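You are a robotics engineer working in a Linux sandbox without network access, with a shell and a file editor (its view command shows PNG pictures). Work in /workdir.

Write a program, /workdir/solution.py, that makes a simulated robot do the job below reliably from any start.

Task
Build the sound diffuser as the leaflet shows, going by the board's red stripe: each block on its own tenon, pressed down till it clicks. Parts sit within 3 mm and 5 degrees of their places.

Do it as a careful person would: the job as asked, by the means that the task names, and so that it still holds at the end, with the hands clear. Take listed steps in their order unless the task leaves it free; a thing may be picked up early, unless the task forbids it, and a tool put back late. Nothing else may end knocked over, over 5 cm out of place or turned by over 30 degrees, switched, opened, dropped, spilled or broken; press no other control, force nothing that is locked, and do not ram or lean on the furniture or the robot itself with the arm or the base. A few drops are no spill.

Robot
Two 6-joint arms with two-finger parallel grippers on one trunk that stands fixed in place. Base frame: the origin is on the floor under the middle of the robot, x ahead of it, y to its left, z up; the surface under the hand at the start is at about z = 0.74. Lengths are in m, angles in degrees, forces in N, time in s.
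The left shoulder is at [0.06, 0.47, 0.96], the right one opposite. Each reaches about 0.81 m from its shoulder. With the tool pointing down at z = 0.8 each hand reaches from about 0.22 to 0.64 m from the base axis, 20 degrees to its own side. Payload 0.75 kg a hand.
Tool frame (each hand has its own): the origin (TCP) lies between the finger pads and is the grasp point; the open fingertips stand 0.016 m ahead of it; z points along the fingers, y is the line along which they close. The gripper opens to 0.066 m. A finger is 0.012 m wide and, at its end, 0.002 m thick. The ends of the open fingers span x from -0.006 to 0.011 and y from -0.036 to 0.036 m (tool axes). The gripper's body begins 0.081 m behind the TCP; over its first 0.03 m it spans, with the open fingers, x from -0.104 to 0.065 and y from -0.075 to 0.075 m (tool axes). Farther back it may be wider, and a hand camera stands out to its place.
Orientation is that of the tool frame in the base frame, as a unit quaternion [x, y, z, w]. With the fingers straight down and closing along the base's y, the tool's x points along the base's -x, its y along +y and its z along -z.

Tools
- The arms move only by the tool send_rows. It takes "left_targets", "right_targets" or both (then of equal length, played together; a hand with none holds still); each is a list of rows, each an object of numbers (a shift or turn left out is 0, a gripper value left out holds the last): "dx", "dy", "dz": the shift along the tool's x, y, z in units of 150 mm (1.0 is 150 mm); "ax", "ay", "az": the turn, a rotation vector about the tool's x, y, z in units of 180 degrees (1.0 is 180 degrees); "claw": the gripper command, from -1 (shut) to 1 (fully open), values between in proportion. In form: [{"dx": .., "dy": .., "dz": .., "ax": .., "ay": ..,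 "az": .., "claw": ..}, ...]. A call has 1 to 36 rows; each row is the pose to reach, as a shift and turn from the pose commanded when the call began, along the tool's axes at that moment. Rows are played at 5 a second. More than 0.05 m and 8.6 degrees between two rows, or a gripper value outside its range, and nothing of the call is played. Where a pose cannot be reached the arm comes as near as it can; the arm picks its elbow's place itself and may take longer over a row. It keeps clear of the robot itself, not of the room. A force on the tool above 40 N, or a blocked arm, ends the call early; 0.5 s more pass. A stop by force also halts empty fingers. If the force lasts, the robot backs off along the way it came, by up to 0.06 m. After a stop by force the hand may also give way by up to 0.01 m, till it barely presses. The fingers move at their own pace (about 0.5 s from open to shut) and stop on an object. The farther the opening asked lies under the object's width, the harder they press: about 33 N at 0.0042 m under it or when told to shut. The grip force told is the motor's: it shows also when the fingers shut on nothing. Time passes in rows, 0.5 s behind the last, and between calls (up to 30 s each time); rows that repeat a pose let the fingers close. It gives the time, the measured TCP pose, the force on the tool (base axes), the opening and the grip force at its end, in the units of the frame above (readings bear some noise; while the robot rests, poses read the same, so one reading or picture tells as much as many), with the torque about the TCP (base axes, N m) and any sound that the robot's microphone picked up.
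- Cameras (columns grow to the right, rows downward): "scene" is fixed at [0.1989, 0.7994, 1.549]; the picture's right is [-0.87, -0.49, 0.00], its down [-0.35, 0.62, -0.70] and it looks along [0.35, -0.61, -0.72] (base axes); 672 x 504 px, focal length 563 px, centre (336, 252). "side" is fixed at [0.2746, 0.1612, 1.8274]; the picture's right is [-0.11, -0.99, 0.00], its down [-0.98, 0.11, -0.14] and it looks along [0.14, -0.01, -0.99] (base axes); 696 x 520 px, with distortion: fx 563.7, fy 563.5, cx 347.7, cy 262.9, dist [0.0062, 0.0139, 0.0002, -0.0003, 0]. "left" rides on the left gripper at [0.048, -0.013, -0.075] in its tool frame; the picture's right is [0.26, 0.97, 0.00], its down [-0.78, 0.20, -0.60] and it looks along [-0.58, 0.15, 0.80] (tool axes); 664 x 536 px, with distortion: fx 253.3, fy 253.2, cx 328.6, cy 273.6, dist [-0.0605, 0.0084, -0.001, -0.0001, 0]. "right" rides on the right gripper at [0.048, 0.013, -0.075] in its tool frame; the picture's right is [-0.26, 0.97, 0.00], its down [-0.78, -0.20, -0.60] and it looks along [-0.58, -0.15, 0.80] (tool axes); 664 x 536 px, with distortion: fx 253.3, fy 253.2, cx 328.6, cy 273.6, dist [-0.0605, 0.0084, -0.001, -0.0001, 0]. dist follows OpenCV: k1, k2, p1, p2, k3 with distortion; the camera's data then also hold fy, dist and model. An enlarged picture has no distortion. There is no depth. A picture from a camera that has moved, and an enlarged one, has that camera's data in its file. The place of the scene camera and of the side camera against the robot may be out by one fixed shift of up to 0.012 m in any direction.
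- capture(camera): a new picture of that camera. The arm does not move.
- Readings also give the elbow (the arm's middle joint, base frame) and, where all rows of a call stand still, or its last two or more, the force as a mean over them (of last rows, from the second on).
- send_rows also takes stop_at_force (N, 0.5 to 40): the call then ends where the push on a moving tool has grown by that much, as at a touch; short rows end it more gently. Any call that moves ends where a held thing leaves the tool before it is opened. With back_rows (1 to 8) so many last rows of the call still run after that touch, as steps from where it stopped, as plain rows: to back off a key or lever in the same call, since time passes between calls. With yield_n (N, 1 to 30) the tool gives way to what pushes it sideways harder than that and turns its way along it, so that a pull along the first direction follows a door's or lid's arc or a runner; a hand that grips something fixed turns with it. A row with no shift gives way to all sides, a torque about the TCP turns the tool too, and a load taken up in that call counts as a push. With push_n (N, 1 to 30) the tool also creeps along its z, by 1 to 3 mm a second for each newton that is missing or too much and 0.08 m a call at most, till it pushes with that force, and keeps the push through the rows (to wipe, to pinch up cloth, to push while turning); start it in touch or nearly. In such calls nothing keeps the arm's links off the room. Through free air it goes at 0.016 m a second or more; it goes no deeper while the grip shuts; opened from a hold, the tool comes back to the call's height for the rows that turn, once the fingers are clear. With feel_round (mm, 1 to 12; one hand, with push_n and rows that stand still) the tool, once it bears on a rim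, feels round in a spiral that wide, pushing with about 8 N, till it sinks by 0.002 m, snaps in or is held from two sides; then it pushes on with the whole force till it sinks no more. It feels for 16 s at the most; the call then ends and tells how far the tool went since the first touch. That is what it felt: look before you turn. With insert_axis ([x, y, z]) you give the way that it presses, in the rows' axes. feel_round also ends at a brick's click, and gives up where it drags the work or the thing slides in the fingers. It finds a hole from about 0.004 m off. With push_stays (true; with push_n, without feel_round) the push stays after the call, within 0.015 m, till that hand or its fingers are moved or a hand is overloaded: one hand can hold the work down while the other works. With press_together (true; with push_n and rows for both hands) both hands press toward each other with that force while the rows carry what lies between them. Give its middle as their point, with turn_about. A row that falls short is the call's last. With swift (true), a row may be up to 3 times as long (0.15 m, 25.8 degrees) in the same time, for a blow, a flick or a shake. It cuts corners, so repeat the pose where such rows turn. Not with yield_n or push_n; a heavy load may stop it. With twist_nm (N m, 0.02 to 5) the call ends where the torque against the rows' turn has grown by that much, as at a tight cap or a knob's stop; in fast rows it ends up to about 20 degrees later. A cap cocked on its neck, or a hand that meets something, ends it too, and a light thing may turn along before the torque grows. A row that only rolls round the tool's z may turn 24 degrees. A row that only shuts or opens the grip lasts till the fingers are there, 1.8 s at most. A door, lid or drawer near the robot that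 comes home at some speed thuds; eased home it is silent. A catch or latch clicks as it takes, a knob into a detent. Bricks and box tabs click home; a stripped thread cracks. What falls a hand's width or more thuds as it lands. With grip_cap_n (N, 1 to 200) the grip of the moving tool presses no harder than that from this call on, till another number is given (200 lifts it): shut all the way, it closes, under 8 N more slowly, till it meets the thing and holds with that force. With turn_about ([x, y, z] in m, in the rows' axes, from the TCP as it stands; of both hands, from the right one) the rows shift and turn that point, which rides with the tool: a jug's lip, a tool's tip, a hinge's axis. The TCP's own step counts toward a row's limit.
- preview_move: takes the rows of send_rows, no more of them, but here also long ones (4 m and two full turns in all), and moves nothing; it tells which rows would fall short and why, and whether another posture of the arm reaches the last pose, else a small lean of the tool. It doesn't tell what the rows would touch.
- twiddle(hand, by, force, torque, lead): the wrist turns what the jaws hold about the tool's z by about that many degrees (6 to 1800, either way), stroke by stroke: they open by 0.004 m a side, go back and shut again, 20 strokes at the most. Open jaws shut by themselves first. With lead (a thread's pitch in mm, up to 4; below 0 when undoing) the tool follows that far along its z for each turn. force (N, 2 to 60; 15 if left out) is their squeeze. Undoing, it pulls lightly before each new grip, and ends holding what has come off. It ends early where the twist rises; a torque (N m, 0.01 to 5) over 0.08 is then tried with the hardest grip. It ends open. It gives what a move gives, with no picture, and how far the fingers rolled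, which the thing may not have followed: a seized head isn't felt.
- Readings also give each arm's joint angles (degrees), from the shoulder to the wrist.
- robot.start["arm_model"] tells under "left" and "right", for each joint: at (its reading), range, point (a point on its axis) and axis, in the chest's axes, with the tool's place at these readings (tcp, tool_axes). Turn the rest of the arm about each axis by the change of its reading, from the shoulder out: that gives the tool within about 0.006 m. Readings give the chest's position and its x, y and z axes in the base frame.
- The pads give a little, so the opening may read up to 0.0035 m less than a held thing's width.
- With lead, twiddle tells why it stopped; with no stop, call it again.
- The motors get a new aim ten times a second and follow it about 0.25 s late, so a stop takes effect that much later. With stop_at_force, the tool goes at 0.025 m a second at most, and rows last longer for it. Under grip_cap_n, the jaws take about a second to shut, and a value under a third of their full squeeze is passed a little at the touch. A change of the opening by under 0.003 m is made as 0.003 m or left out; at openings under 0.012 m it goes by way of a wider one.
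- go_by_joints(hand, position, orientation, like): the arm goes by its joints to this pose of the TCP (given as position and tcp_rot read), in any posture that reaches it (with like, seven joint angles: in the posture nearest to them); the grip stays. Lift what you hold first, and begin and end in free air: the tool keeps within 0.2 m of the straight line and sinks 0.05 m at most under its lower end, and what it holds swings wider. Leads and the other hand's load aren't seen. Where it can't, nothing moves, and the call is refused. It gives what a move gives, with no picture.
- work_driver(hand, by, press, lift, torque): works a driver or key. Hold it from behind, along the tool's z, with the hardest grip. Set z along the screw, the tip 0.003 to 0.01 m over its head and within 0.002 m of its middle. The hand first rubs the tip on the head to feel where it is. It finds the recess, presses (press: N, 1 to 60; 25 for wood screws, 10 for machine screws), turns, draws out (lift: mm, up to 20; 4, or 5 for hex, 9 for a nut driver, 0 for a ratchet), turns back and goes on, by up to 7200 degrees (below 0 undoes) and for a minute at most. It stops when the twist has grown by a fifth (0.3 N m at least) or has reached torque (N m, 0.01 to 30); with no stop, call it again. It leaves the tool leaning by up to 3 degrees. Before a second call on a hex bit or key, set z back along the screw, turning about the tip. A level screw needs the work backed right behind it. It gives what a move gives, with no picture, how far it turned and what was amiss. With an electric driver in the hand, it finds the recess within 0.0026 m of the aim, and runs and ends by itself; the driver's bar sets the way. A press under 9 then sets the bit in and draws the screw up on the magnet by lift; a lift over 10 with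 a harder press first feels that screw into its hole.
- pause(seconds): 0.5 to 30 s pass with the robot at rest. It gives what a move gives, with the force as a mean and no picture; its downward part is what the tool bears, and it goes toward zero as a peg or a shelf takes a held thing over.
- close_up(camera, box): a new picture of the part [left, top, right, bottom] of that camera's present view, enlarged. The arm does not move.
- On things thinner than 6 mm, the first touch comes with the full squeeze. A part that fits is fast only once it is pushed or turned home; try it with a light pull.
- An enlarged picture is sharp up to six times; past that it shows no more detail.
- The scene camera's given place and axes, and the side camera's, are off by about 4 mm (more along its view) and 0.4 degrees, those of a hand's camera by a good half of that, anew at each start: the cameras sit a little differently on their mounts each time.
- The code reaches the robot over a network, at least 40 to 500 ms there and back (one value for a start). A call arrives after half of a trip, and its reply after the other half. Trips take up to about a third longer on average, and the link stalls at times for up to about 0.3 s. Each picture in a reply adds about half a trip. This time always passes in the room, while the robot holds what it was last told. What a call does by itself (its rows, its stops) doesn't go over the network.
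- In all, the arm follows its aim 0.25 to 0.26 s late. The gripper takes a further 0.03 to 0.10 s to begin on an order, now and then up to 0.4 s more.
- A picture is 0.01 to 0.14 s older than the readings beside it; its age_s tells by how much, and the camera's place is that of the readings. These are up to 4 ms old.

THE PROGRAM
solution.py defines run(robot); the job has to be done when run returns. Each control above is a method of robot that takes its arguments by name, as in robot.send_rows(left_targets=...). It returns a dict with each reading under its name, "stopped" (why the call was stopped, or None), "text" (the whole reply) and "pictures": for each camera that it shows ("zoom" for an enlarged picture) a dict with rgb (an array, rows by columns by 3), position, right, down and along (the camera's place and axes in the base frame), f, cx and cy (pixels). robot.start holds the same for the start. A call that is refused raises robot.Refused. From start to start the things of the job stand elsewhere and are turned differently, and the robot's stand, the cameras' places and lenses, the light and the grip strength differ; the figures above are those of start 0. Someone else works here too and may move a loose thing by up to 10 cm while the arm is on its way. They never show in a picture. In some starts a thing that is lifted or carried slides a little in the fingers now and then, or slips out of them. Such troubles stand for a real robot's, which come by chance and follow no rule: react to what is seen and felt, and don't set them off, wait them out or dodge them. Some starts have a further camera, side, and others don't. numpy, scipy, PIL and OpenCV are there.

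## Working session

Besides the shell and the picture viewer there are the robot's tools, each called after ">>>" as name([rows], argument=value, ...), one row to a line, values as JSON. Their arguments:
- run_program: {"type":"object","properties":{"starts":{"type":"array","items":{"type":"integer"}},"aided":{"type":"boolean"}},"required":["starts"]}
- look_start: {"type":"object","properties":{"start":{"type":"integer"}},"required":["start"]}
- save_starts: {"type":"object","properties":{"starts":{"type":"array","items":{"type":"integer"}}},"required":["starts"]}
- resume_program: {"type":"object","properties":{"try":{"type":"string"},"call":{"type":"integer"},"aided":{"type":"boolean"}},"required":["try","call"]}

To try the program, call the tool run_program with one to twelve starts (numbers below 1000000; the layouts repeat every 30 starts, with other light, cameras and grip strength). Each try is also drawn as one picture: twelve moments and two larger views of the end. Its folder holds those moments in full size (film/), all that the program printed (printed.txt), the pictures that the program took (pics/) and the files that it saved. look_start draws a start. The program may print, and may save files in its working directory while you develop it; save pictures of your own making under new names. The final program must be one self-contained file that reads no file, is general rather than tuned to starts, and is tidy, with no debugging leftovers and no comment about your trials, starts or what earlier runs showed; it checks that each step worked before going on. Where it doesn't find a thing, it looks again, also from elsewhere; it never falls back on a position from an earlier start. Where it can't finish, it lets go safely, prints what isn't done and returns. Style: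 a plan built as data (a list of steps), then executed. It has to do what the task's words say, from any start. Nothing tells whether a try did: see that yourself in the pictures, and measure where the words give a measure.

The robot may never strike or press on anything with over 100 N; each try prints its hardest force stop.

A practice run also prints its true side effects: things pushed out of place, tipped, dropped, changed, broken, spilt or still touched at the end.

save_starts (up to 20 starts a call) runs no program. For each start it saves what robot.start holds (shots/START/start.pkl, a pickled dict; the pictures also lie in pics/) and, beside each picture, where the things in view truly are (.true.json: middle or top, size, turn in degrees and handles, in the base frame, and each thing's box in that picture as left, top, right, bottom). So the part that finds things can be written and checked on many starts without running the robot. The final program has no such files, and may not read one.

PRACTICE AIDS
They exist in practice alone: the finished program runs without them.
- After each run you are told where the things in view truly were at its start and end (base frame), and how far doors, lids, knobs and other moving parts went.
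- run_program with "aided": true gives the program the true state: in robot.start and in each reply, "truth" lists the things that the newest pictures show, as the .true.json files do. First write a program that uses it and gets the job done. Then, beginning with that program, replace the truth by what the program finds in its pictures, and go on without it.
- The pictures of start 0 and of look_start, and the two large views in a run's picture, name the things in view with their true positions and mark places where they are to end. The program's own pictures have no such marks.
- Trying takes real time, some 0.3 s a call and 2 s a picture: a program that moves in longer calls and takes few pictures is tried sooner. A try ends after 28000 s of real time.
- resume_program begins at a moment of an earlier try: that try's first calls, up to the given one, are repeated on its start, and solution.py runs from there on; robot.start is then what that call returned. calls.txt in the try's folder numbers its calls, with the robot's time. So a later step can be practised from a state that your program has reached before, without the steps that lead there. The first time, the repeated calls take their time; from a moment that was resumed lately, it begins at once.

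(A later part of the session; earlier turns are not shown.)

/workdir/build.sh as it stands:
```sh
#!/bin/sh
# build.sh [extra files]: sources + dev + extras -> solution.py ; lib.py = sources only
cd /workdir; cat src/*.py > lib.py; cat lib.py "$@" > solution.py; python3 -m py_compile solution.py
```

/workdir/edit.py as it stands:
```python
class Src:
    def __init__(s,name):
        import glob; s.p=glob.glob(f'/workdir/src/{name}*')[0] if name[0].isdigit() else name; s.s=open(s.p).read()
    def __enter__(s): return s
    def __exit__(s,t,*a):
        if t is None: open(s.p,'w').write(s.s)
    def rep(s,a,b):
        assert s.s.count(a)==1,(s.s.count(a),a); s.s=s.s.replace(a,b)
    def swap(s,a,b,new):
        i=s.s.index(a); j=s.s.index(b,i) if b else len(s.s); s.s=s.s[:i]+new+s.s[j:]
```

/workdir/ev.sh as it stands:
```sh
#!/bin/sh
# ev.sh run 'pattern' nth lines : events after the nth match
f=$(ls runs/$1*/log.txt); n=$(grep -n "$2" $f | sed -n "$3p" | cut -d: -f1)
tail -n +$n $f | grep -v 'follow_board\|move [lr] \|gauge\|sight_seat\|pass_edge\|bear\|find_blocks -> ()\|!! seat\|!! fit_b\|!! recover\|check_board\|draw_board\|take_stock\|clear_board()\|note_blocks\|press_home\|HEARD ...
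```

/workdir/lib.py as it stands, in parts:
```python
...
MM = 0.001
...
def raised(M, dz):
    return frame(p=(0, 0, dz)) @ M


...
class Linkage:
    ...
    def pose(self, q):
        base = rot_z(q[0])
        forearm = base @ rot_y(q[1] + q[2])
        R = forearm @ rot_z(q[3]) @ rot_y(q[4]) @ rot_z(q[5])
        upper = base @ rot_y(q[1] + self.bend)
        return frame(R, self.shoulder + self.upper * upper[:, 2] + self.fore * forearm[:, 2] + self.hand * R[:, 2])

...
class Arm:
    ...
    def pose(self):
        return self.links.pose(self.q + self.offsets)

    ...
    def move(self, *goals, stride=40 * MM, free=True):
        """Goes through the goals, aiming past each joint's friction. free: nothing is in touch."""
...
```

```bash
cd /workdir && cat > /tmp/e.py <<'EOF'
import sys; sys.path.insert(0, '/workdir')
from edit import Src
with Src('80') as f:
    f.rep('''            arm.move(raised(goal, edge + 12 * MM), stride=10 * MM, free=False)
''', '''            arm.move(raised(goal, arm.pose[2, 3] - goal[2, 3] + 8.5 * MM), stride=10 * MM, free=False)
''')
EOF
python3 /tmp/e.py && ./build.sh dev.py && df -h /workdir | tail -1 && du -sh runs
```

```text
/dev/vda        252G  9.6G   72G  12% /
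7.8G	runs
```

>>> run_program(starts=[160,161,162,163,164,165,166,167,168,169,170,172])

```text
start 160: the program ran to its end; ended at 1087 s after 879 calls; force stops 0; side effects: none; picture: runs/036_start160/film.png
truly, at the start (base frame, m): diffuser board middle [0.527, 0.225, 0.756], turned 4.0 degrees; low block middle [0.446, 0.577, 0.756], turned -87.0 degrees; low block middle [0.457, 0.005, 0.756], turned -78.0 degrees; low block middle [0.45, 0.502, 0.756], turned -87.0 degrees; low block middle [0.472, -0.066, 0.756], turned -78.0 degrees; low block middle [0.453, 0.431, 0.756], turned -87.0 degrees; short block middle [0.394, -0.152, 0.757], turned -12.0 degrees; short block middle [0.513, 0.579, 0.768], turned -87.0 degrees; short block middle [0.523, 0.017, 0.768], turned -78.0 degrees; short block middle [0.517, 0.508, 0.768], turned -87.0 degrees; medium block middle [0.537, -0.051, 0.78], turned -78.0 degrees; medium block middle [0.52, 0.436, 0.78], turned -87.0 degrees; medium block middle [0.553, -0.122, 0.78], turned -78.0 degrees; medium block middle [0.58, 0.581, 0.78], turned -87.0 degrees; medium block middle [0.589, 0.031, 0.78], turned -78.0 degrees; tall block middle [0.584, 0.511, 0.792], turned -87.0 degrees
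truly, at the end (base frame, m): diffuser board middle [0.366, 0.233, 0.756], turned 3.0 degrees; low block middle [0.328, 0.237, 0.774], turned -86.0 degrees; low block middle [0.404, 0.204, 0.774], turned 4.0 degrees; low block middle [0.435, 0.317, 0.774], turned -87.0 degrees; low block middle [0.37, 0.165, 0.774], turned 3.0 degrees; low block middle [0.289, 0.271, 0.774], turned -177.0 degrees; short block middle [0.291, 0.234, 0.786], turned 4.0 degrees; short block middle [0.361, 0.313, 0.786], turned -87.0 degrees; short block middle [0.333, 0.163, 0.786], turned -87.0 degrees; short block middle [0.437, 0.28, 0.786], turned -177.0 degrees; medium block middle [0.402, 0.241, 0.798], turned -87.0 degrees; medium block middle [0.287, 0.308, 0.798], turned 3.0 degrees; medium block middle [0.33, 0.2, 0.798], turned -87.0 degrees; medium block middle [0.363, 0.276, 0.798], turned -87.0 degrees; medium block middle [0.443, 0.169, 0.798], turned 94.0 degrees; tall block middle [0.398, 0.315, 0.81], turned -176.0 degrees
draw the board into reach: the board is not where it was
fit the teal block in row 3, column 1: the teal block has shifted in the fingers
All blocks are fitted and have clicked.

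start 161: the program ran to its end; ended at 1192 s after 859 calls; force stops 0; side effects: none; picture: runs/036_start161/film.png
truly, at the start (base frame, m): diffuser board middle [0.525, 0.214, 0.756], turned -83.0 degrees; low block middle [0.438, 0.555, 0.756], turned -88.0 degrees; low block middle [0.47, 0.027, 0.756], turned -90.0 degrees; low block middle [0.441, 0.48, 0.756], turned -88.0 degrees; low block middle [0.47, -0.045, 0.756], turned -90.0 degrees; low block middle [0.444, 0.409, 0.756], turned -88.0 degrees; short block middle [0.387, -0.147, 0.757], turned -124.0 degrees; short block middle [0.505, 0.556, 0.768], turned -88.0 degrees; short block middle [0.537, 0.025, 0.768], turned -90.0 degrees; short block middle [0.508, 0.485, 0.768], turned -88.0 degrees; medium block middle [0.537, -0.044, 0.78], turned -90.0 degrees; medium block middle [0.511, 0.413, 0.78], turned -88.0 degrees; medium block middle [0.537, -0.117, 0.78], turned -90.0 degrees; medium block middle [0.572, 0.558, 0.78], turned -88.0 degrees; medium block middle [0.604, 0.025, 0.78], turned -90.0 degrees; tall block middle [0.575, 0.488, 0.792], turned -88.0 degrees
truly, at the end (base frame, m): diffuser board middle [0.349, 0.222, 0.756], turned -84.0 degrees; low block middle [0.437, 0.157, 0.774], turned -83.0 degrees; low block middle [0.323, 0.182, 0.774], turned 6.0 degrees; low block middle [0.384, 0.301, 0.774], turned -84.0 degrees; low block middle [0.282, 0.215, 0.774], turned -84.0 degrees; low block middle [0.351, 0.26, 0.774], turned -83.0 degrees; short block middle [0.347, 0.296, 0.786], turned 6.0 degrees; short block middle [0.429, 0.231, 0.786], turned -84.0 degrees; short block middle [0.278, 0.252, 0.786], turned -83.0 degrees; short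 block middle [0.4, 0.153, 0.786], turned -84.0 degrees; medium block middle [0.314, 0.256, 0.798], turned -83.0 degrees; medium block middle [0.421, 0.305, 0.798], turned -85.0 degrees; medium block middle [0.359, 0.186, 0.798], turned 6.0 degrees; medium block middle [0.392, 0.227, 0.798], turned -84.0 degrees; medium block middle [0.29, 0.141, 0.798], turned 96.0 degrees; tall block middle [0.433, 0.194, 0.81], turned -174.0 degrees
fit the teal block in row 3, column 1: the teal block has shifted in the fingers
All blocks are fitted and have clicked.

start 162: the program ran to its end; ended at 1282 s after 865 calls; force stops 0; side effects: none; picture: runs/036_start162/film.png
truly, at the start (base frame, m): diffuser board middle [0.575, 0.125, 0.756], turned -97.0 degrees; low block middle [0.448, 0.469, 0.756], turned -83.0 degrees; low block middle [0.47, -0.073, 0.756], turned -90.0 degrees; low block middle [0.456, 0.395, 0.756], turned -83.0 degrees; low block middle [0.443, -0.163, 0.756], turned 87.0 degrees; low block middle [0.464, 0.324, 0.756], turned -83.0 degrees; short block middle [0.324, -0.176, 0.757], turned -147.0 degrees; short block middle [0.514, 0.476, 0.768], turned -83.0 degrees; short block middle [0.537, -0.075, 0.768], turned -90.0 degrees; short block middle [0.522, 0.405, 0.768], turned -83.0 degrees; medium block middle [0.537, -0.144, 0.78], turned -90.0 degrees; medium block middle [0.531, 0.333, 0.78], turned -83.0 degrees; medium block middle [0.537, -0.217, 0.78], turned -90.0 degrees; medium block middle [0.581, 0.483, 0.78], turned -83.0 degrees; medium block middle [0.604, -0.075, 0.78], turned -90.0 degrees; tall block middle [0.589, 0.413, 0.792], turned -83.0 degrees
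truly, at the end (base frame, m): diffuser board middle [0.321, 0.158, 0.756], turned -97.0 degrees; low block middle [0.392, 0.075, 0.774], turned -96.0 degrees; low block middle [0.254, 0.166, 0.774], turned -97.0 degrees; low block middle [0.372, 0.226, 0.774], turned -7.0 degrees; low block middle [0.286, 0.125, 0.774], turned 84.0 degrees; low block middle [0.331, 0.194, 0.774], turned 173.0 degrees; short block middle [0.336, 0.231, 0.786], turned -6.0 degrees; short block middle [0.401, 0.149, 0.786], turned -97.0 degrees; short block middle [0.258, 0.202, 0.786], turned -97.0 degrees; short block middle [0.355, 0.079, 0.786], turned 173.0 degrees; medium block middle [0.295, 0.198, 0.798], turned -96.0 degrees; medium block middle [0.409, 0.222, 0.798], turned -97.0 degrees; medium block middle [0.323, 0.12, 0.798], turned -6.0 degrees; medium block middle [0.364, 0.153, 0.798], turned -97.0 degrees; medium block middle [0.245, 0.092, 0.798], turned -7.0 degrees; tall block middle [0.396, 0.112, 0.81], turned -6.0 degrees
All blocks are fitted and have clicked.

start 163: the program ran to its end; ended at 1109 s after 878 calls; force stops 0; side effects: none; picture: runs/036_start163/film.png
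truly, at the start (base frame, m): diffuser board middle [0.575, 0.128, 0.756], turned -106.0 degrees; low block middle [0.464, 0.487, 0.756], turned -92.0 degrees; low block middle [0.47, -0.073, 0.756], turned -90.0 degrees; low block middle [0.462, 0.412, 0.756], turned -92.0 degrees; low block middle [0.47, -0.145, 0.756], turned -90.0 degrees; low block middle [0.46, 0.341, 0.756], turned -92.0 degrees; short block middle [0.332, -0.192, 0.757], turned -31.0 degrees; short block middle [0.531, 0.484, 0.768], turned -92.0 degrees; short block middle [0.537, -0.075, 0.768], turned -90.0 degrees; short block middle [0.529, 0.413, 0.768], turned -92.0 degrees; medium block middle [0.537, -0.144, 0.78], turned -90.0 degrees; medium block middle [0.527, 0.34, 0.78], turned -92.0 degrees; medium block middle [0.537, -0.217, 0.78], turned -90.0 degrees; medium block middle [0.598, 0.481, 0.78], turned -92.0 degrees; medium block middle [0.604, -0.075, 0.78], turned -90.0 degrees; tall block middle [0.596, 0.411, 0.792], turned -92.0 degrees
truly, at the end (base frame, m): diffuser board middle [0.357, 0.182, 0.756], turned -105.0 degrees; low block middle [0.415, 0.09, 0.774], turned -105.0 degrees; low block middle [0.317, 0.154, 0.774], turned 75.0 degrees; low block middle [0.417, 0.242, 0.774], turned -105.0 degrees; low block middle [0.291, 0.199, 0.774], turned -105.0 degrees; low block middle [0.372, 0.216, 0.774], turned -105.0 degrees; short block middle [0.381, 0.252, 0.786], turned -15.0 degrees; short block middle [0.434, 0.161, 0.786], turned -105.0 degrees; short block middle [0.3, 0.235, 0.786], turned -105.0 degrees; short block middle [0.379, 0.099, 0.786], turned -105.0 degrees; medium block middle [0.353, 0.145, 0.798], turned -15.0 degrees; medium block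 middle [0.453, 0.233, 0.798], turned -105.0 degrees; medium block middle [0.336, 0.226, 0.798], turned -16.0 degrees; medium block middle [0.398, 0.171, 0.798], turned 164.0 degrees; medium block middle [0.272, 0.128, 0.798], turned -15.0 degrees; tall block middle [0.424, 0.126, 0.81], turned -15.0 degrees
fit the black block in row 2, column 2: stopped in row 4 (left hand): the held thing left the tool; the commanded pose is now the measured one
All blocks are fitted and have clicked.

start 164: the program ran to its end; ended at 1139 s after 814 calls; force stops 0; side effects: none; picture: runs/036_start164/film.png
truly, at the start (base frame, m): diffuser board middle [0.541, 0.231, 0.756], turned -95.0 degrees; low block middle [0.463, 0.585, 0.756], turned -95.0 degrees; low block middle [0.47, 0.027, 0.756], turned -90.0 degrees; low block middle [0.457, 0.51, 0.756], turned -95.0 degrees; low block middle [0.338, -0.081, 0.752], turned 5.0 degrees; low block middle [0.451, 0.439, 0.756], turned -95.0 degrees; short block middle [0.453, -0.116, 0.761], turned 87.0 degrees; short block middle [0.53, 0.578, 0.768], turned -95.0 degrees; short block middle [0.537, 0.025, 0.768], turned -90.0 degrees; short block middle [0.524, 0.507, 0.768], turned -95.0 degrees; medium block middle [0.537, -0.044, 0.78], turned -90.0 degrees; medium block middle [0.518, 0.435, 0.78], turned -95.0 degrees; medium block middle [0.537, -0.117, 0.78], turned -90.0 degrees; medium block middle [0.596, 0.572, 0.78], turned -95.0 degrees; medium block middle [0.604, 0.025, 0.78], turned -90.0 degrees; tall block middle [0.591, 0.502, 0.792], turned -95.0 degrees
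truly, at the end (base frame, m): diffuser board middle [0.367, 0.223, 0.756], turned -94.0 degrees; low block middle [0.441, 0.143, 0.774], turned -94.0 degrees; low block middle [0.299, 0.228, 0.774], turned 175.0 degrees; low block middle [0.415, 0.293, 0.774], turned -94.0 degrees; low block middle [0.333, 0.188, 0.774], turned -5.0 degrees; low block middle [0.376, 0.259, 0.774], turned 175.0 degrees; short block middle [0.378, 0.296, 0.786], turned 86.0 degrees; short block middle [0.447, 0.217, 0.786], turned -94.0 degrees; short block middle [0.302, 0.264, 0.786], turned 176.0 degrees; short block middle [0.404, 0.146, 0.786], turned -95.0 degrees; medium block middle [0.37, 0.185, 0.798], turned -4.0 degrees; medium block middle [0.452, 0.291, 0.798], turned -94.0 degrees; medium block middle [0.339, 0.262, 0.798], turned -94.0 degrees; medium block middle [0.41, 0.22, 0.798], turned -94.0 degrees; medium block middle [0.294, 0.154, 0.798], turned 85.0 degrees; tall block middle [0.412, 0.256, 0.81], turned -94.0 degrees
All blocks are fitted and have clicked.

start 165: the program ran to its end; ended at 1178 s after 933 calls; force stops 0; side effects: none; picture: runs/036_start165/film.png
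truly, at the start (base frame, m): diffuser board middle [0.544, 0.131, 0.756], turned -88.0 degrees; low block middle [0.457, 0.475, 0.756], turned -90.0 degrees; low block middle [0.446, -0.062, 0.756], turned -86.0 degrees; low block middle [0.457, 0.4, 0.756], turned -90.0 degrees; low block middle [0.45, -0.133, 0.756], turned -86.0 degrees; low block middle [0.458, 0.329, 0.756], turned -90.0 degrees; short block middle [0.432, -0.186, 0.761], turned -106.0 degrees; short block middle [0.524, 0.474, 0.768], turned -90.0 degrees; short block middle [0.512, -0.059, 0.768], turned -86.0 degrees; short block middle [0.524, 0.403, 0.768], turned -90.0 degrees; medium block middle [0.517, -0.128, 0.78], turned -86.0 degrees; medium block middle [0.525, 0.331, 0.78], turned -90.0 degrees; medium block middle [0.521, -0.201, 0.78], turned -86.0 degrees; medium block middle [0.591, 0.474, 0.78], turned -90.0 degrees; medium block middle [0.579, -0.055, 0.78], turned -86.0 degrees; tall block middle [0.591, 0.404, 0.792], turned -90.0 degrees
truly, at the end (base frame, m): diffuser board middle [0.312, 0.147, 0.756], turned -87.0 degrees; low block middle [0.396, 0.078, 0.774], turned -87.0 degrees; low block middle [0.283, 0.108, 0.774], turned -87.0 degrees; low block middle [0.351, 0.223, 0.774], turned -177.0 degrees; low block middle [0.244, 0.143, 0.774], turned 3.0 degrees; low block middle [0.316, 0.184, 0.774], turned -177.0 degrees; short block middle [0.314, 0.221, 0.786], turned 93.0 degrees; short block middle [0.392, 0.151, 0.786], turned -176.0 degrees; short block middle [0.242, 0.18, 0.786], turned -88.0 degrees; short block middle [0.359, 0.075, 0.786], turned -87.0 degrees; medium block middle [0.32, 0.11, 0.798], turned -177.0 degrees; medium block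 middle [0.387, 0.225, 0.798], turned -87.0 degrees; medium block middle [0.279, 0.182, 0.798], turned -88.0 degrees; medium block middle [0.355, 0.149, 0.798], turned -87.0 degrees; medium block middle [0.249, 0.069, 0.798], turned 4.0 degrees; tall block middle [0.394, 0.115, 0.81], turned -177.0 degrees
draw the board into reach: the board is not where it was
fit the orange block in row 3, column 4: stopped in row 1 (right hand): the held thing left the tool; the commanded pose is now the measured one
fit the black block in row 1, column 4: the black block is not where it was
All blocks are fitted and have clicked.

start 166: the program ran to its end; ended at 1453 s after 900 calls; force stops 0; side effects: none; picture: runs/036_start166/film.png
truly, at the start (base frame, m): diffuser board middle [0.599, 0.216, 0.756], turned 5.0 degrees; low block middle [0.47, 0.578, 0.756], turned -90.0 degrees; low block middle [0.46, 0.014, 0.756], turned -89.0 degrees; low block middle [0.47, 0.503, 0.756], turned -90.0 degrees; low block middle [0.461, -0.058, 0.756], turned -89.0 degrees; low block middle [0.47, 0.432, 0.756], turned -90.0 degrees; short block middle [0.462, -0.131, 0.768], turned -89.0 degrees; short block middle [0.537, 0.577, 0.768], turned -90.0 degrees; short block middle [0.527, 0.012, 0.768], turned -89.0 degrees; short block middle [0.537, 0.506, 0.768], turned -90.0 degrees; medium block middle [0.528, -0.057, 0.78], turned -89.0 degrees; medium block middle [0.537, 0.433, 0.78], turned -90.0 degrees; medium block middle [0.529, -0.13, 0.78], turned -89.0 degrees; medium block middle [0.604, 0.576, 0.78], turned -90.0 degrees; medium block middle [0.594, 0.013, 0.78], turned -89.0 degrees; tall block middle [0.604, 0.506, 0.792], turned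 -90.0 degrees
truly, at the end (base frame, m): diffuser board middle [0.341, 0.221, 0.756], turned 5.0 degrees; low block middle [0.264, 0.257, 0.774], turned -175.0 degrees; low block middle [0.381, 0.193, 0.774], turned 95.0 degrees; low block middle [0.408, 0.307, 0.774], turned -85.0 degrees; low block middle [0.347, 0.153, 0.774], turned 5.0 degrees; low block middle [0.304, 0.224, 0.774], turned -175.0 degrees; short block middle [0.267, 0.221, 0.786], turned -85.0 degrees; short block middle [0.334, 0.301, 0.786], turned -85.0 degrees; short block middle [0.31, 0.15, 0.786], turned -174.0 degrees; short block middle [0.411, 0.27, 0.786], turned -175.0 degrees; medium block middle [0.378, 0.23, 0.798], turned -85.0 degrees; medium block middle [0.261, 0.294, 0.798], turned 6.0 degrees; medium block middle [0.307, 0.187, 0.798], turned -85.0 degrees; medium block middle [0.338, 0.264, 0.798], turned -84.0 degrees; medium block middle [0.421, 0.16, 0.798], turned -176.0 degrees; tall block middle [0.301, 0.261, 0.81], turned -85.0 degrees
fit the orange block in row 5, column 5: stopped in row 4 (left hand): the held thing left the tool; the commanded pose is now the measured one
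fit the black block in row 3, column 5: the board is not where it was
All blocks are fitted and have clicked.

start 167: the program ran to its end; ended at 1196 s after 857 calls; force stops 0; side effects: none; picture: runs/036_start167/film.png
truly, at the start (base frame, m): diffuser board middle [0.515, 0.222, 0.756], turned -83.0 degrees; low block middle [0.451, 0.57, 0.756], turned -92.0 degrees; low block middle [0.451, 0.017, 0.756], turned -87.0 degrees; low block middle [0.448, 0.495, 0.756], turned -92.0 degrees; low block middle [0.454, -0.055, 0.756], turned -87.0 degrees; low block middle [0.445, 0.424, 0.756], turned -92.0 degrees; short block middle [0.459, -0.108, 0.761], turned 105.0 degrees; short block middle [0.518, 0.566, 0.768], turned -92.0 degrees; short block middle [0.518, 0.018, 0.768], turned -87.0 degrees; short block middle [0.515, 0.495, 0.768], turned -92.0 degrees; medium block middle [0.521, -0.051, 0.78], turned -87.0 degrees; medium block middle [0.512, 0.423, 0.78], turned -92.0 degrees; medium block middle [0.525, -0.124, 0.78], turned -87.0 degrees; medium block middle [0.585, 0.563, 0.78], turned -92.0 degrees; medium block middle [0.584, 0.021, 0.78], turned -87.0 degrees; tall block middle [0.582, 0.492, 0.792], turned -92.0 degrees
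truly, at the end (base frame, m): diffuser board middle [0.358, 0.229, 0.756], turned -84.0 degrees; low block middle [0.446, 0.164, 0.774], turned -84.0 degrees; low block middle [0.331, 0.189, 0.774], turned -84.0 degrees; low block middle [0.393, 0.307, 0.774], turned 96.0 degrees; low block middle [0.29, 0.222, 0.774], turned -174.0 degrees; low block middle [0.36, 0.267, 0.774], turned -174.0 degrees; short block middle [0.356, 0.303, 0.786], turned 96.0 degrees; short block middle [0.438, 0.238, 0.786], turned -84.0 degrees; short block middle [0.286, 0.259, 0.786], turned -173.0 degrees; short block middle [0.409, 0.16, 0.786], turned -84.0 degrees; medium block middle [0.368, 0.193, 0.798], turned -84.0 degrees; medium block middle [0.43, 0.311, 0.798], turned -84.0 degrees; medium block middle [0.323, 0.263, 0.798], turned -84.0 degrees; medium block middle [0.401, 0.234, 0.798], turned -174.0 degrees; medium block middle [0.298, 0.148, 0.798], turned -174.0 degrees; tall block middle [0.397, 0.271, 0.81], turned -174.0 degrees
fit the teal block in row 5, column 2: stopped in row 4 (left hand): the held thing left the tool; the commanded pose is now the measured one
fit the black block in row 4, column 3: stopped in row 4 (right hand): the held thing left the tool; the commanded pose is now the measured one
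All blocks are fitted and have clicked.

start 168: the program ran to its end; ended at 1481 s after 959 calls; force stops 0; side effects: none; picture: runs/036_start168/film.png
truly, at the start (base frame, m): diffuser board middle [0.508, 0.212, 0.756], turned -88.0 degrees; low block middle [0.449, 0.556, 0.756], turned -86.0 degrees; low block middle [0.47, 0.027, 0.756], turned -90.0 degrees; low block middle [0.455, 0.481, 0.756], turned -86.0 degrees; low block middle [0.452, -0.066, 0.756], turned -172.0 degrees; low block middle [0.46, 0.41, 0.756], turned -86.0 degrees; short block middle [0.312, -0.064, 0.757], turned 140.0 degrees; short block middle [0.516, 0.56, 0.768], turned -86.0 degrees; short block middle [0.537, 0.025, 0.768], turned -90.0 degrees; short block middle [0.521, 0.489, 0.768], turned -86.0 degrees; medium block middle [0.537, -0.044, 0.78], turned -90.0 degrees; medium block middle [0.527, 0.417, 0.78], turned -86.0 degrees; medium block middle [0.537, -0.117, 0.78], turned -90.0 degrees; medium block middle [0.582, 0.564, 0.78], turned -86.0 degrees; medium block middle [0.604, 0.025, 0.78], turned -90.0 degrees; tall block middle [0.588, 0.494, 0.792], turned -86.0 degrees
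truly, at the end (base frame, m): diffuser board middle [0.361, 0.231, 0.756], turned -88.0 degrees; low block middle [0.443, 0.159, 0.774], turned -88.0 degrees; low block middle [0.331, 0.193, 0.774], turned -179.0 degrees; low block middle [0.401, 0.306, 0.774], turned -88.0 degrees; low block middle [0.293, 0.228, 0.774], turned -179.0 degrees; low block middle [0.365, 0.268, 0.774], turned -88.0 degrees; short block middle [0.364, 0.305, 0.786], turned 92.0 degrees; short block middle [0.44, 0.233, 0.786], turned -88.0 degrees; short block middle [0.291, 0.265, 0.786], turned 92.0 degrees; short block middle [0.406, 0.158, 0.786], turned -87.0 degrees; medium block middle [0.328, 0.267, 0.798], turned 2.0 degrees; medium block middle [0.438, 0.307, 0.798], turned -88.0 degrees; medium block middle [0.368, 0.194, 0.798], turned 2.0 degrees; medium block middle [0.403, 0.232, 0.798], turned -178.0 degrees; medium block middle [0.295, 0.154, 0.798], turned 92.0 degrees; tall block middle [0.442, 0.196, 0.81], turned 2.0 degrees
fit the orange block in row 4, column 2: the block does not go down into its place
All blocks are fitted and have clicked.

start 169: the program ran to its end; ended at 1096 s after 857 calls; force stops 0; side effects: none; picture: runs/036_start169/film.png
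truly, at the start (base frame, m): diffuser board middle [0.551, 0.138, 0.756], turned 169.0 degrees; low block middle [0.455, 0.48, 0.756], turned -89.0 degrees; low block middle [0.458, -0.076, 0.756], turned -92.0 degrees; low block middle [0.457, 0.405, 0.756], turned -89.0 degrees; low block middle [0.455, -0.148, 0.756], turned -92.0 degrees; low block middle [0.458, 0.334, 0.756], turned -89.0 degrees; short block middle [0.44, -0.207, 0.761], turned -15.0 degrees; short block middle [0.522, 0.48, 0.768], turned -89.0 degrees; short block middle [0.525, -0.081, 0.768], turned -92.0 degrees; short block middle [0.524, 0.409, 0.768], turned -89.0 degrees; medium block middle [0.522, -0.15, 0.78], turned -92.0 degrees; medium block middle [0.525, 0.337, 0.78], turned -89.0 degrees; medium block middle [0.519, -0.223, 0.78], turned -92.0 degrees; medium block middle [0.589, 0.481, 0.78], turned -89.0 degrees; medium block middle [0.592, -0.084, 0.78], turned -92.0 degrees; tall block middle [0.591, 0.411, 0.792], turned -89.0 degrees
truly, at the end (base frame, m): diffuser board middle [0.326, 0.171, 0.756], turned 169.0 degrees; low block middle [0.239, 0.106, 0.774], turned 170.0 degrees; low block middle [0.296, 0.208, 0.774], turned -11.0 degrees; low block middle [0.391, 0.115, 0.774], turned -100.0 degrees; low block middle [0.339, 0.238, 0.774], turned -11.0 degrees; low block middle [0.362, 0.158, 0.774], turned -101.0 degrees; short block middle [0.398, 0.151, 0.786], turned -10.0 degrees; short block middle [0.312, 0.092, 0.786], turned 169.0 degrees; short block middle [0.375, 0.231, 0.786], turned -10.0 degrees; short block middle [0.246, 0.142, 0.786], turned 169.0 degrees; medium block middle [0.368, 0.195, 0.798], turned -11.0 degrees; medium block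 middle [0.384, 0.079, 0.798], turned -101.0 degrees; medium block middle [0.289, 0.172, 0.798], turned -101.0 degrees; medium block middle [0.318, 0.129, 0.798], turned 169.0 degrees; medium block middle [0.266, 0.251, 0.798], turned 79.0 degrees; tall block middle [0.275, 0.099, 0.81], turned -101.0 degrees
All blocks are fitted and have clicked.

start 170: the program ran to its end; ended at 874 s after 570 calls; force stops 0; side effects: none; picture: runs/036_start170/film.png
truly, at the start (base frame, m): diffuser board middle [0.569, 0.235, 0.756], turned -97.0 degrees; low block middle [0.442, 0.573, 0.756], turned -85.0 degrees; low block middle [0.47, 0.027, 0.756], turned -90.0 degrees; low block middle [0.449, 0.499, 0.756], turned -85.0 degrees; low block middle [0.37, -0.041, 0.752], turned -126.0 degrees; low block middle [0.455, 0.428, 0.756], turned -85.0 degrees; short block middle [0.334, -0.157, 0.757], turned -88.0 degrees; short block middle [0.509, 0.578, 0.768], turned -85.0 degrees; short block middle [0.537, 0.025, 0.768], turned -90.0 degrees; short block middle [0.515, 0.508, 0.768], turned -85.0 degrees; medium block middle [0.537, -0.044, 0.78], turned -90.0 degrees; medium block middle [0.522, 0.436, 0.78], turned -85.0 degrees; medium block middle [0.537, -0.117, 0.78], turned -90.0 degrees; medium block middle [0.575, 0.584, 0.78], turned -85.0 degrees; medium block middle [0.604, 0.025, 0.78], turned -90.0 degrees; tall block middle [0.582, 0.514, 0.792], turned -85.0 degrees
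truly, at the end (base frame, m): diffuser board middle [0.354, 0.236, 0.756], turned -96.0 degrees; low block middle [0.426, 0.153, 0.774], turned -97.0 degrees; low block middle [0.287, 0.243, 0.774], turned -6.0 degrees; low block middle [0.405, 0.305, 0.774], turned -96.0 degrees; low block middle [0.319, 0.203, 0.774], turned 173.0 degrees; low block middle [0.364, 0.272, 0.774], turned -97.0 degrees; short block middle [0.194, 0.129, 0.757], turned -178.0 degrees; short block middle [0.434, 0.227, 0.786], turned -97.0 degrees; short block middle [0.369, 0.309, 0.786], turned -96.0 degrees; short block middle [0.389, 0.158, 0.786], turned -96.0 degrees; medium block middle [0.537, -0.044, 0.78], turned -90.0 degrees; medium block middle [0.522, 0.436, 0.78], turned -85.0 degrees; medium block middle [0.537, -0.117, 0.78], turned -90.0 degrees; medium block middle [0.575, 0.584, 0.78], turned -85.0 degrees; medium block middle [0.604, 0.025, 0.78], turned -90.0 degrees; tall block middle [0.582, 0.514, 0.792], turned -85.0 degrees
fit the teal block in row 3, column 1: stopped in row 9 (left hand): the held thing left the tool; the commanded pose is now the measured one
fit the teal block in row 3, column 1: the teal block is not where it was
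fit the teal block in row 5, column 2: no teal block is in sight
fit the teal block in row 5, column 2: no teal block can be brought within reach
fit the teal block in row 5, column 2: no teal block can be brought within reach
fit the teal block in row 5, column 2: no teal block can be brought within reach
fit the teal block in row 5, column 2: no teal block can be brought within reach
fit the teal block in row 5, column 2: no teal block can be brought within reach
fit the teal block in row 5, column 2: no teal block can be brought within reach
fit the teal block in row 5, column 2: no teal block can be brought within reach
Not done: fit the teal block in row 5, column 2; fit the orange block in row 1, column 1; fit the orange block in row 2, column 3; fit the orange block in row 3, column 4; fit the orange block in row 4, column 2; fit the orange block in row 5, column 5; fit the black block in row 1, column 4; fit the black block in row 2, column 2; fit the black block in row 3, column 5; fit the black block in row 4, column 3; fit the black block in row 5, column 1; check the finished diffuser

start 172: the program ran to its end; ended at 1150 s after 879 calls; force stops 0; side effects: none; picture: runs/036_start172/film.png
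truly, at the start (base frame, m): diffuser board middle [0.554, 0.191, 0.756], turned -93.0 degrees; low block middle [0.47, 0.528, 0.756], turned -90.0 degrees; low block middle [0.47, -0.023, 0.756], turned -90.0 degrees; low block middle [0.47, 0.453, 0.756], turned -90.0 degrees; low block middle [0.466, -0.145, 0.756], turned 10.0 degrees; low block middle [0.47, 0.382, 0.756], turned -90.0 degrees; short block middle [0.301, -0.164, 0.757], turned 160.0 degrees; short block middle [0.537, 0.527, 0.768], turned -90.0 degrees; short block middle [0.537, -0.025, 0.768], turned -90.0 degrees; short block middle [0.537, 0.456, 0.768], turned -90.0 degrees; medium block middle [0.537, -0.094, 0.78], turned -90.0 degrees; medium block middle [0.537, 0.383, 0.78], turned -90.0 degrees; medium block middle [0.537, -0.167, 0.78], turned -90.0 degrees; medium block middle [0.604, 0.526, 0.78], turned -90.0 degrees; medium block middle [0.604, -0.025, 0.78], turned -90.0 degrees; tall block middle [0.604, 0.456, 0.792], turned -90.0 degrees
truly, at the end (base frame, m): diffuser board middle [0.348, 0.214, 0.756], turned -93.0 degrees; low block middle [0.424, 0.136, 0.774], turned -93.0 degrees; low block middle [0.28, 0.217, 0.774], turned -93.0 degrees; low block middle [0.395, 0.286, 0.774], turned -93.0 degrees; low block middle [0.315, 0.179, 0.774], turned 87.0 degrees; low block middle [0.356, 0.251, 0.774], turned 177.0 degrees; short block middle [0.358, 0.287, 0.786], turned 87.0 degrees; short block middle [0.428, 0.21, 0.786], turned -93.0 degrees; short block middle [0.282, 0.254, 0.786], turned -3.0 degrees; short block middle [0.388, 0.138, 0.786], turned -93.0 degrees; medium block middle [0.352, 0.177, 0.798], turned -3.0 degrees; medium block middle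 [0.432, 0.284, 0.798], turned -93.0 degrees; medium block middle [0.319, 0.252, 0.798], turned -3.0 degrees; medium block middle [0.391, 0.212, 0.798], turned 177.0 degrees; medium block middle [0.277, 0.143, 0.798], turned 87.0 degrees; tall block middle [0.426, 0.173, 0.81], turned -3.0 degrees
fit the orange block in row 5, column 5: the orange block is not where it was
All blocks are fitted and have clicked.
```

View /workdir/runs/036_start170/film.png

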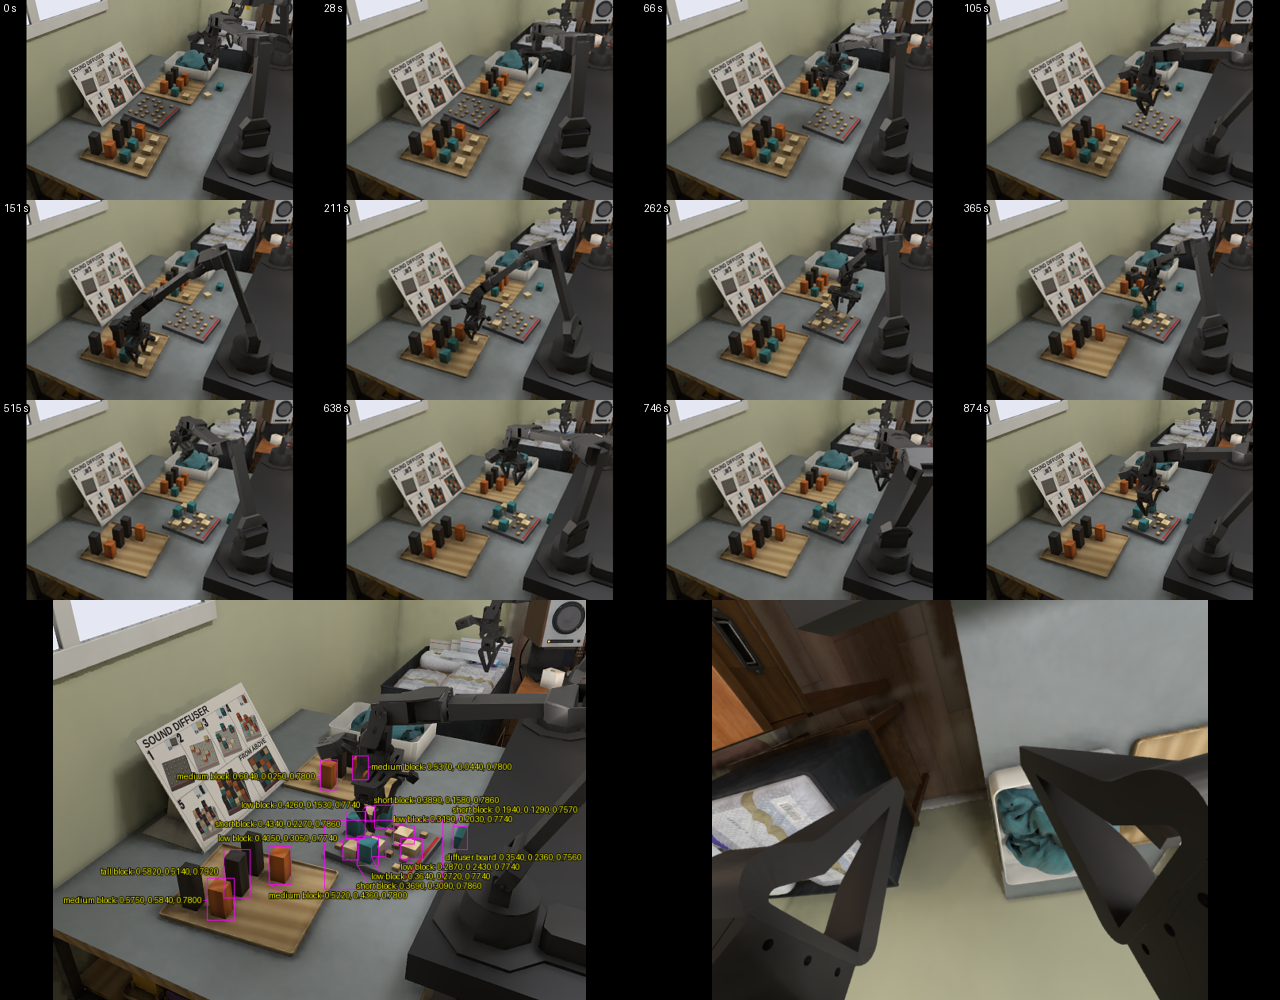

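```bash
cd /workdir && ./ev.sh 036_start170 "STOPPED" 1 75 190
```

```text
   STOPPED stopped in row 9 (left hand): the held thing left the tool; the commanded pose is now the measured one #336
 recover() #336
   scrutinise([0.321, 0.144, 0.77]) #343
     find_stray -> (<teal [0.199, 0.126, 0.759] tilt94 m0.74 e0.0>, 0.2067)
 fit_block((2, 0)) #351
  peer_at_ends(<teal [0.199, 0.126, 0.758] tilt90 m0.74 e0.0>) #351
   plan_move -> (<G left skew-20 cost5.2>, [[540.0, 190.0, 764.0] y-60.0 t0.0]) 
  pick(<teal [0.542, 0.02, 0.768] tilt0 m0.92 e1.8>, <G left skew-20 cost5.2>) #357
     find_blocks -> (<teal [0.541, 0.02, 0.764] tilt1 m0.60 e0.0>, <orange [0.608, 0.019, 0.776] tilt0 m0.59 e0.0>) 
   !! pick the teal block is not where it was
 recover() #363
     find_blocks -> (<teal [0.539, 0.018, 0.768] tilt0 m0.53 e0.0>) 
   scrutinise([0.541, 0.022, 0.77]) #368
     find_stray -> (<teal [0.706, 0.035, 0.838] tilt116 m0.30 e0.0>, 0)
   scrutinise([0.366, 0.23, 0.762]) #374
     find_stray -> (<teal [0.197, 0.127, 0.759] tilt89 m0.83 e0.0>, 0.2861)
 fit_block((2, 0)) #382
  peer_at_ends(<teal [0.197, 0.127, 0.758] tilt90 m0.83 e0.0>) #382
   plan_move -> (<G left skew-20 cost5.0>, [[540.0, 230.0, 764.0] y-105.0 t0.0]) 
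  pick(<teal [0.541, 0.021, 0.768] tilt0 m0.84 e1.8>, <G left skew-20 cost5.0>) #389
  put_down(left, [[540.0, 230.0, 764.0] y-105.0 t0.0]) #399
  pick(<teal [0.54, 0.23, 0.764] tilt0 m0.86 e2.6>, <G left skew0 cost0.1>) #406
 fit_block((4, 1)) #435
 recover() #435
   scrutinise([0.376, 0.308, 0.77]) #440
     find_stray -> (<teal [0.194, 0.128, 0.769] tilt92 m0.76 e0.0>, 0.1766)
 fit_block((4, 1)) #448
  peer_at_ends(<teal [0.194, 0.128, 0.769] tilt92 m0.76 e0.0>) #448
  make_room((<teal [0.194, 0.128, 0.769] tilt92 m0.19 e0.0>)) #453
   make_room -> False 
  dislodge((<teal [0.194, 0.128, 0.769] tilt92 m0.19 e0.0>)) #453
   dislodge -> False 
 recover() #453
   scrutinise([0.18, 0.115, 0.77]) #459
      find_blocks -> (<teal [0.198, 0.126, 0.757] tilt90 m0.63 e0.0>) 
 fit_block((4, 1)) #467
  peer_at_ends(<teal [0.198, 0.126, 0.758] tilt90 m0.63 e0.0>) #467
  make_room((<teal [0.198, 0.126, 0.758] tilt90 m0.27 e0.0>)) #474
   make_room -> False 
  dislodge((<teal [0.198, 0.126, 0.758] tilt90 m0.27 e0.0>)) #474
   dislodge -> False 
 recover() #474
   scrutinise([0.208, 0.008, 0.77]) #480
      find_blocks -> (<teal [0.199, 0.127, 0.756] tilt90 m0.41 e0.0>) 
 fit_block((4, 1)) #488
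  peer_at_ends(<teal [0.199, 0.127, 0.758] tilt90 m0.41 e0.0>) #488
  make_room((<teal [0.199, 0.127, 0.758] tilt90 m0.28 e0.0>)) #491
   make_room -> False 
  dislodge((<teal [0.199, 0.127, 0.758] tilt90 m0.28 e0.0>)) #491
   dislodge -> False 
 recover() #491
   scrutinise([0.2, 0.249, 0.77]) #496
      find_blocks -> (<teal [0.197, 0.126, 0.757] tilt90 m0.71 e0.0>) 
 fit_block((4, 1)) #504
  peer_at_ends(<teal [0.197, 0.126, 0.758] tilt90 m0.71 e0.0>) #504
  make_room((<teal [0.197, 0.126, 0.758] tilt90 m0.22 e0.0>)) #511
   make_room -> False 
  dislodge((<teal [0.197, 0.126, 0.758] tilt90 m0.22 e0.0>)) #511
   dislodge -> False 
 recover() #511
   scrutinise([0.203, 0.006, 0.77]) #517
      find_blocks -> (<teal [0.199, 0.127, 0.756] tilt90 m0.45 e0.0>) 
 fit_block((4, 1)) #525
  peer_at_ends(<teal [0.199, 0.127, 0.758] tilt90 m0.45 e0.0>) #525
  make_room((<teal [0.199, 0.127, 0.758] tilt90 m0.26 e0.0>)) #531
   make_room -> False 
  dislodge((<teal [0.199, 0.127, 0.758] tilt90 m0.26 e0.0>)) #531
   dislodge -> False 
 recover() #531
   scrutinise([0.211, 0.009, 0.77]) #537
      find_blocks -> (<teal [0.199, 0.127, 0.757] tilt90 m0.42 e0.0>) 
 fit_block((4, 1)) #545
  peer_at_ends(<teal [0.199, 0.127, 0.758] tilt90 m0.42 e0.0>) #545
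  make_room((<teal [0.199, 0.127, 0.758] tilt90 m0.29 e0.0>)) #548
   make_room -> False 
```

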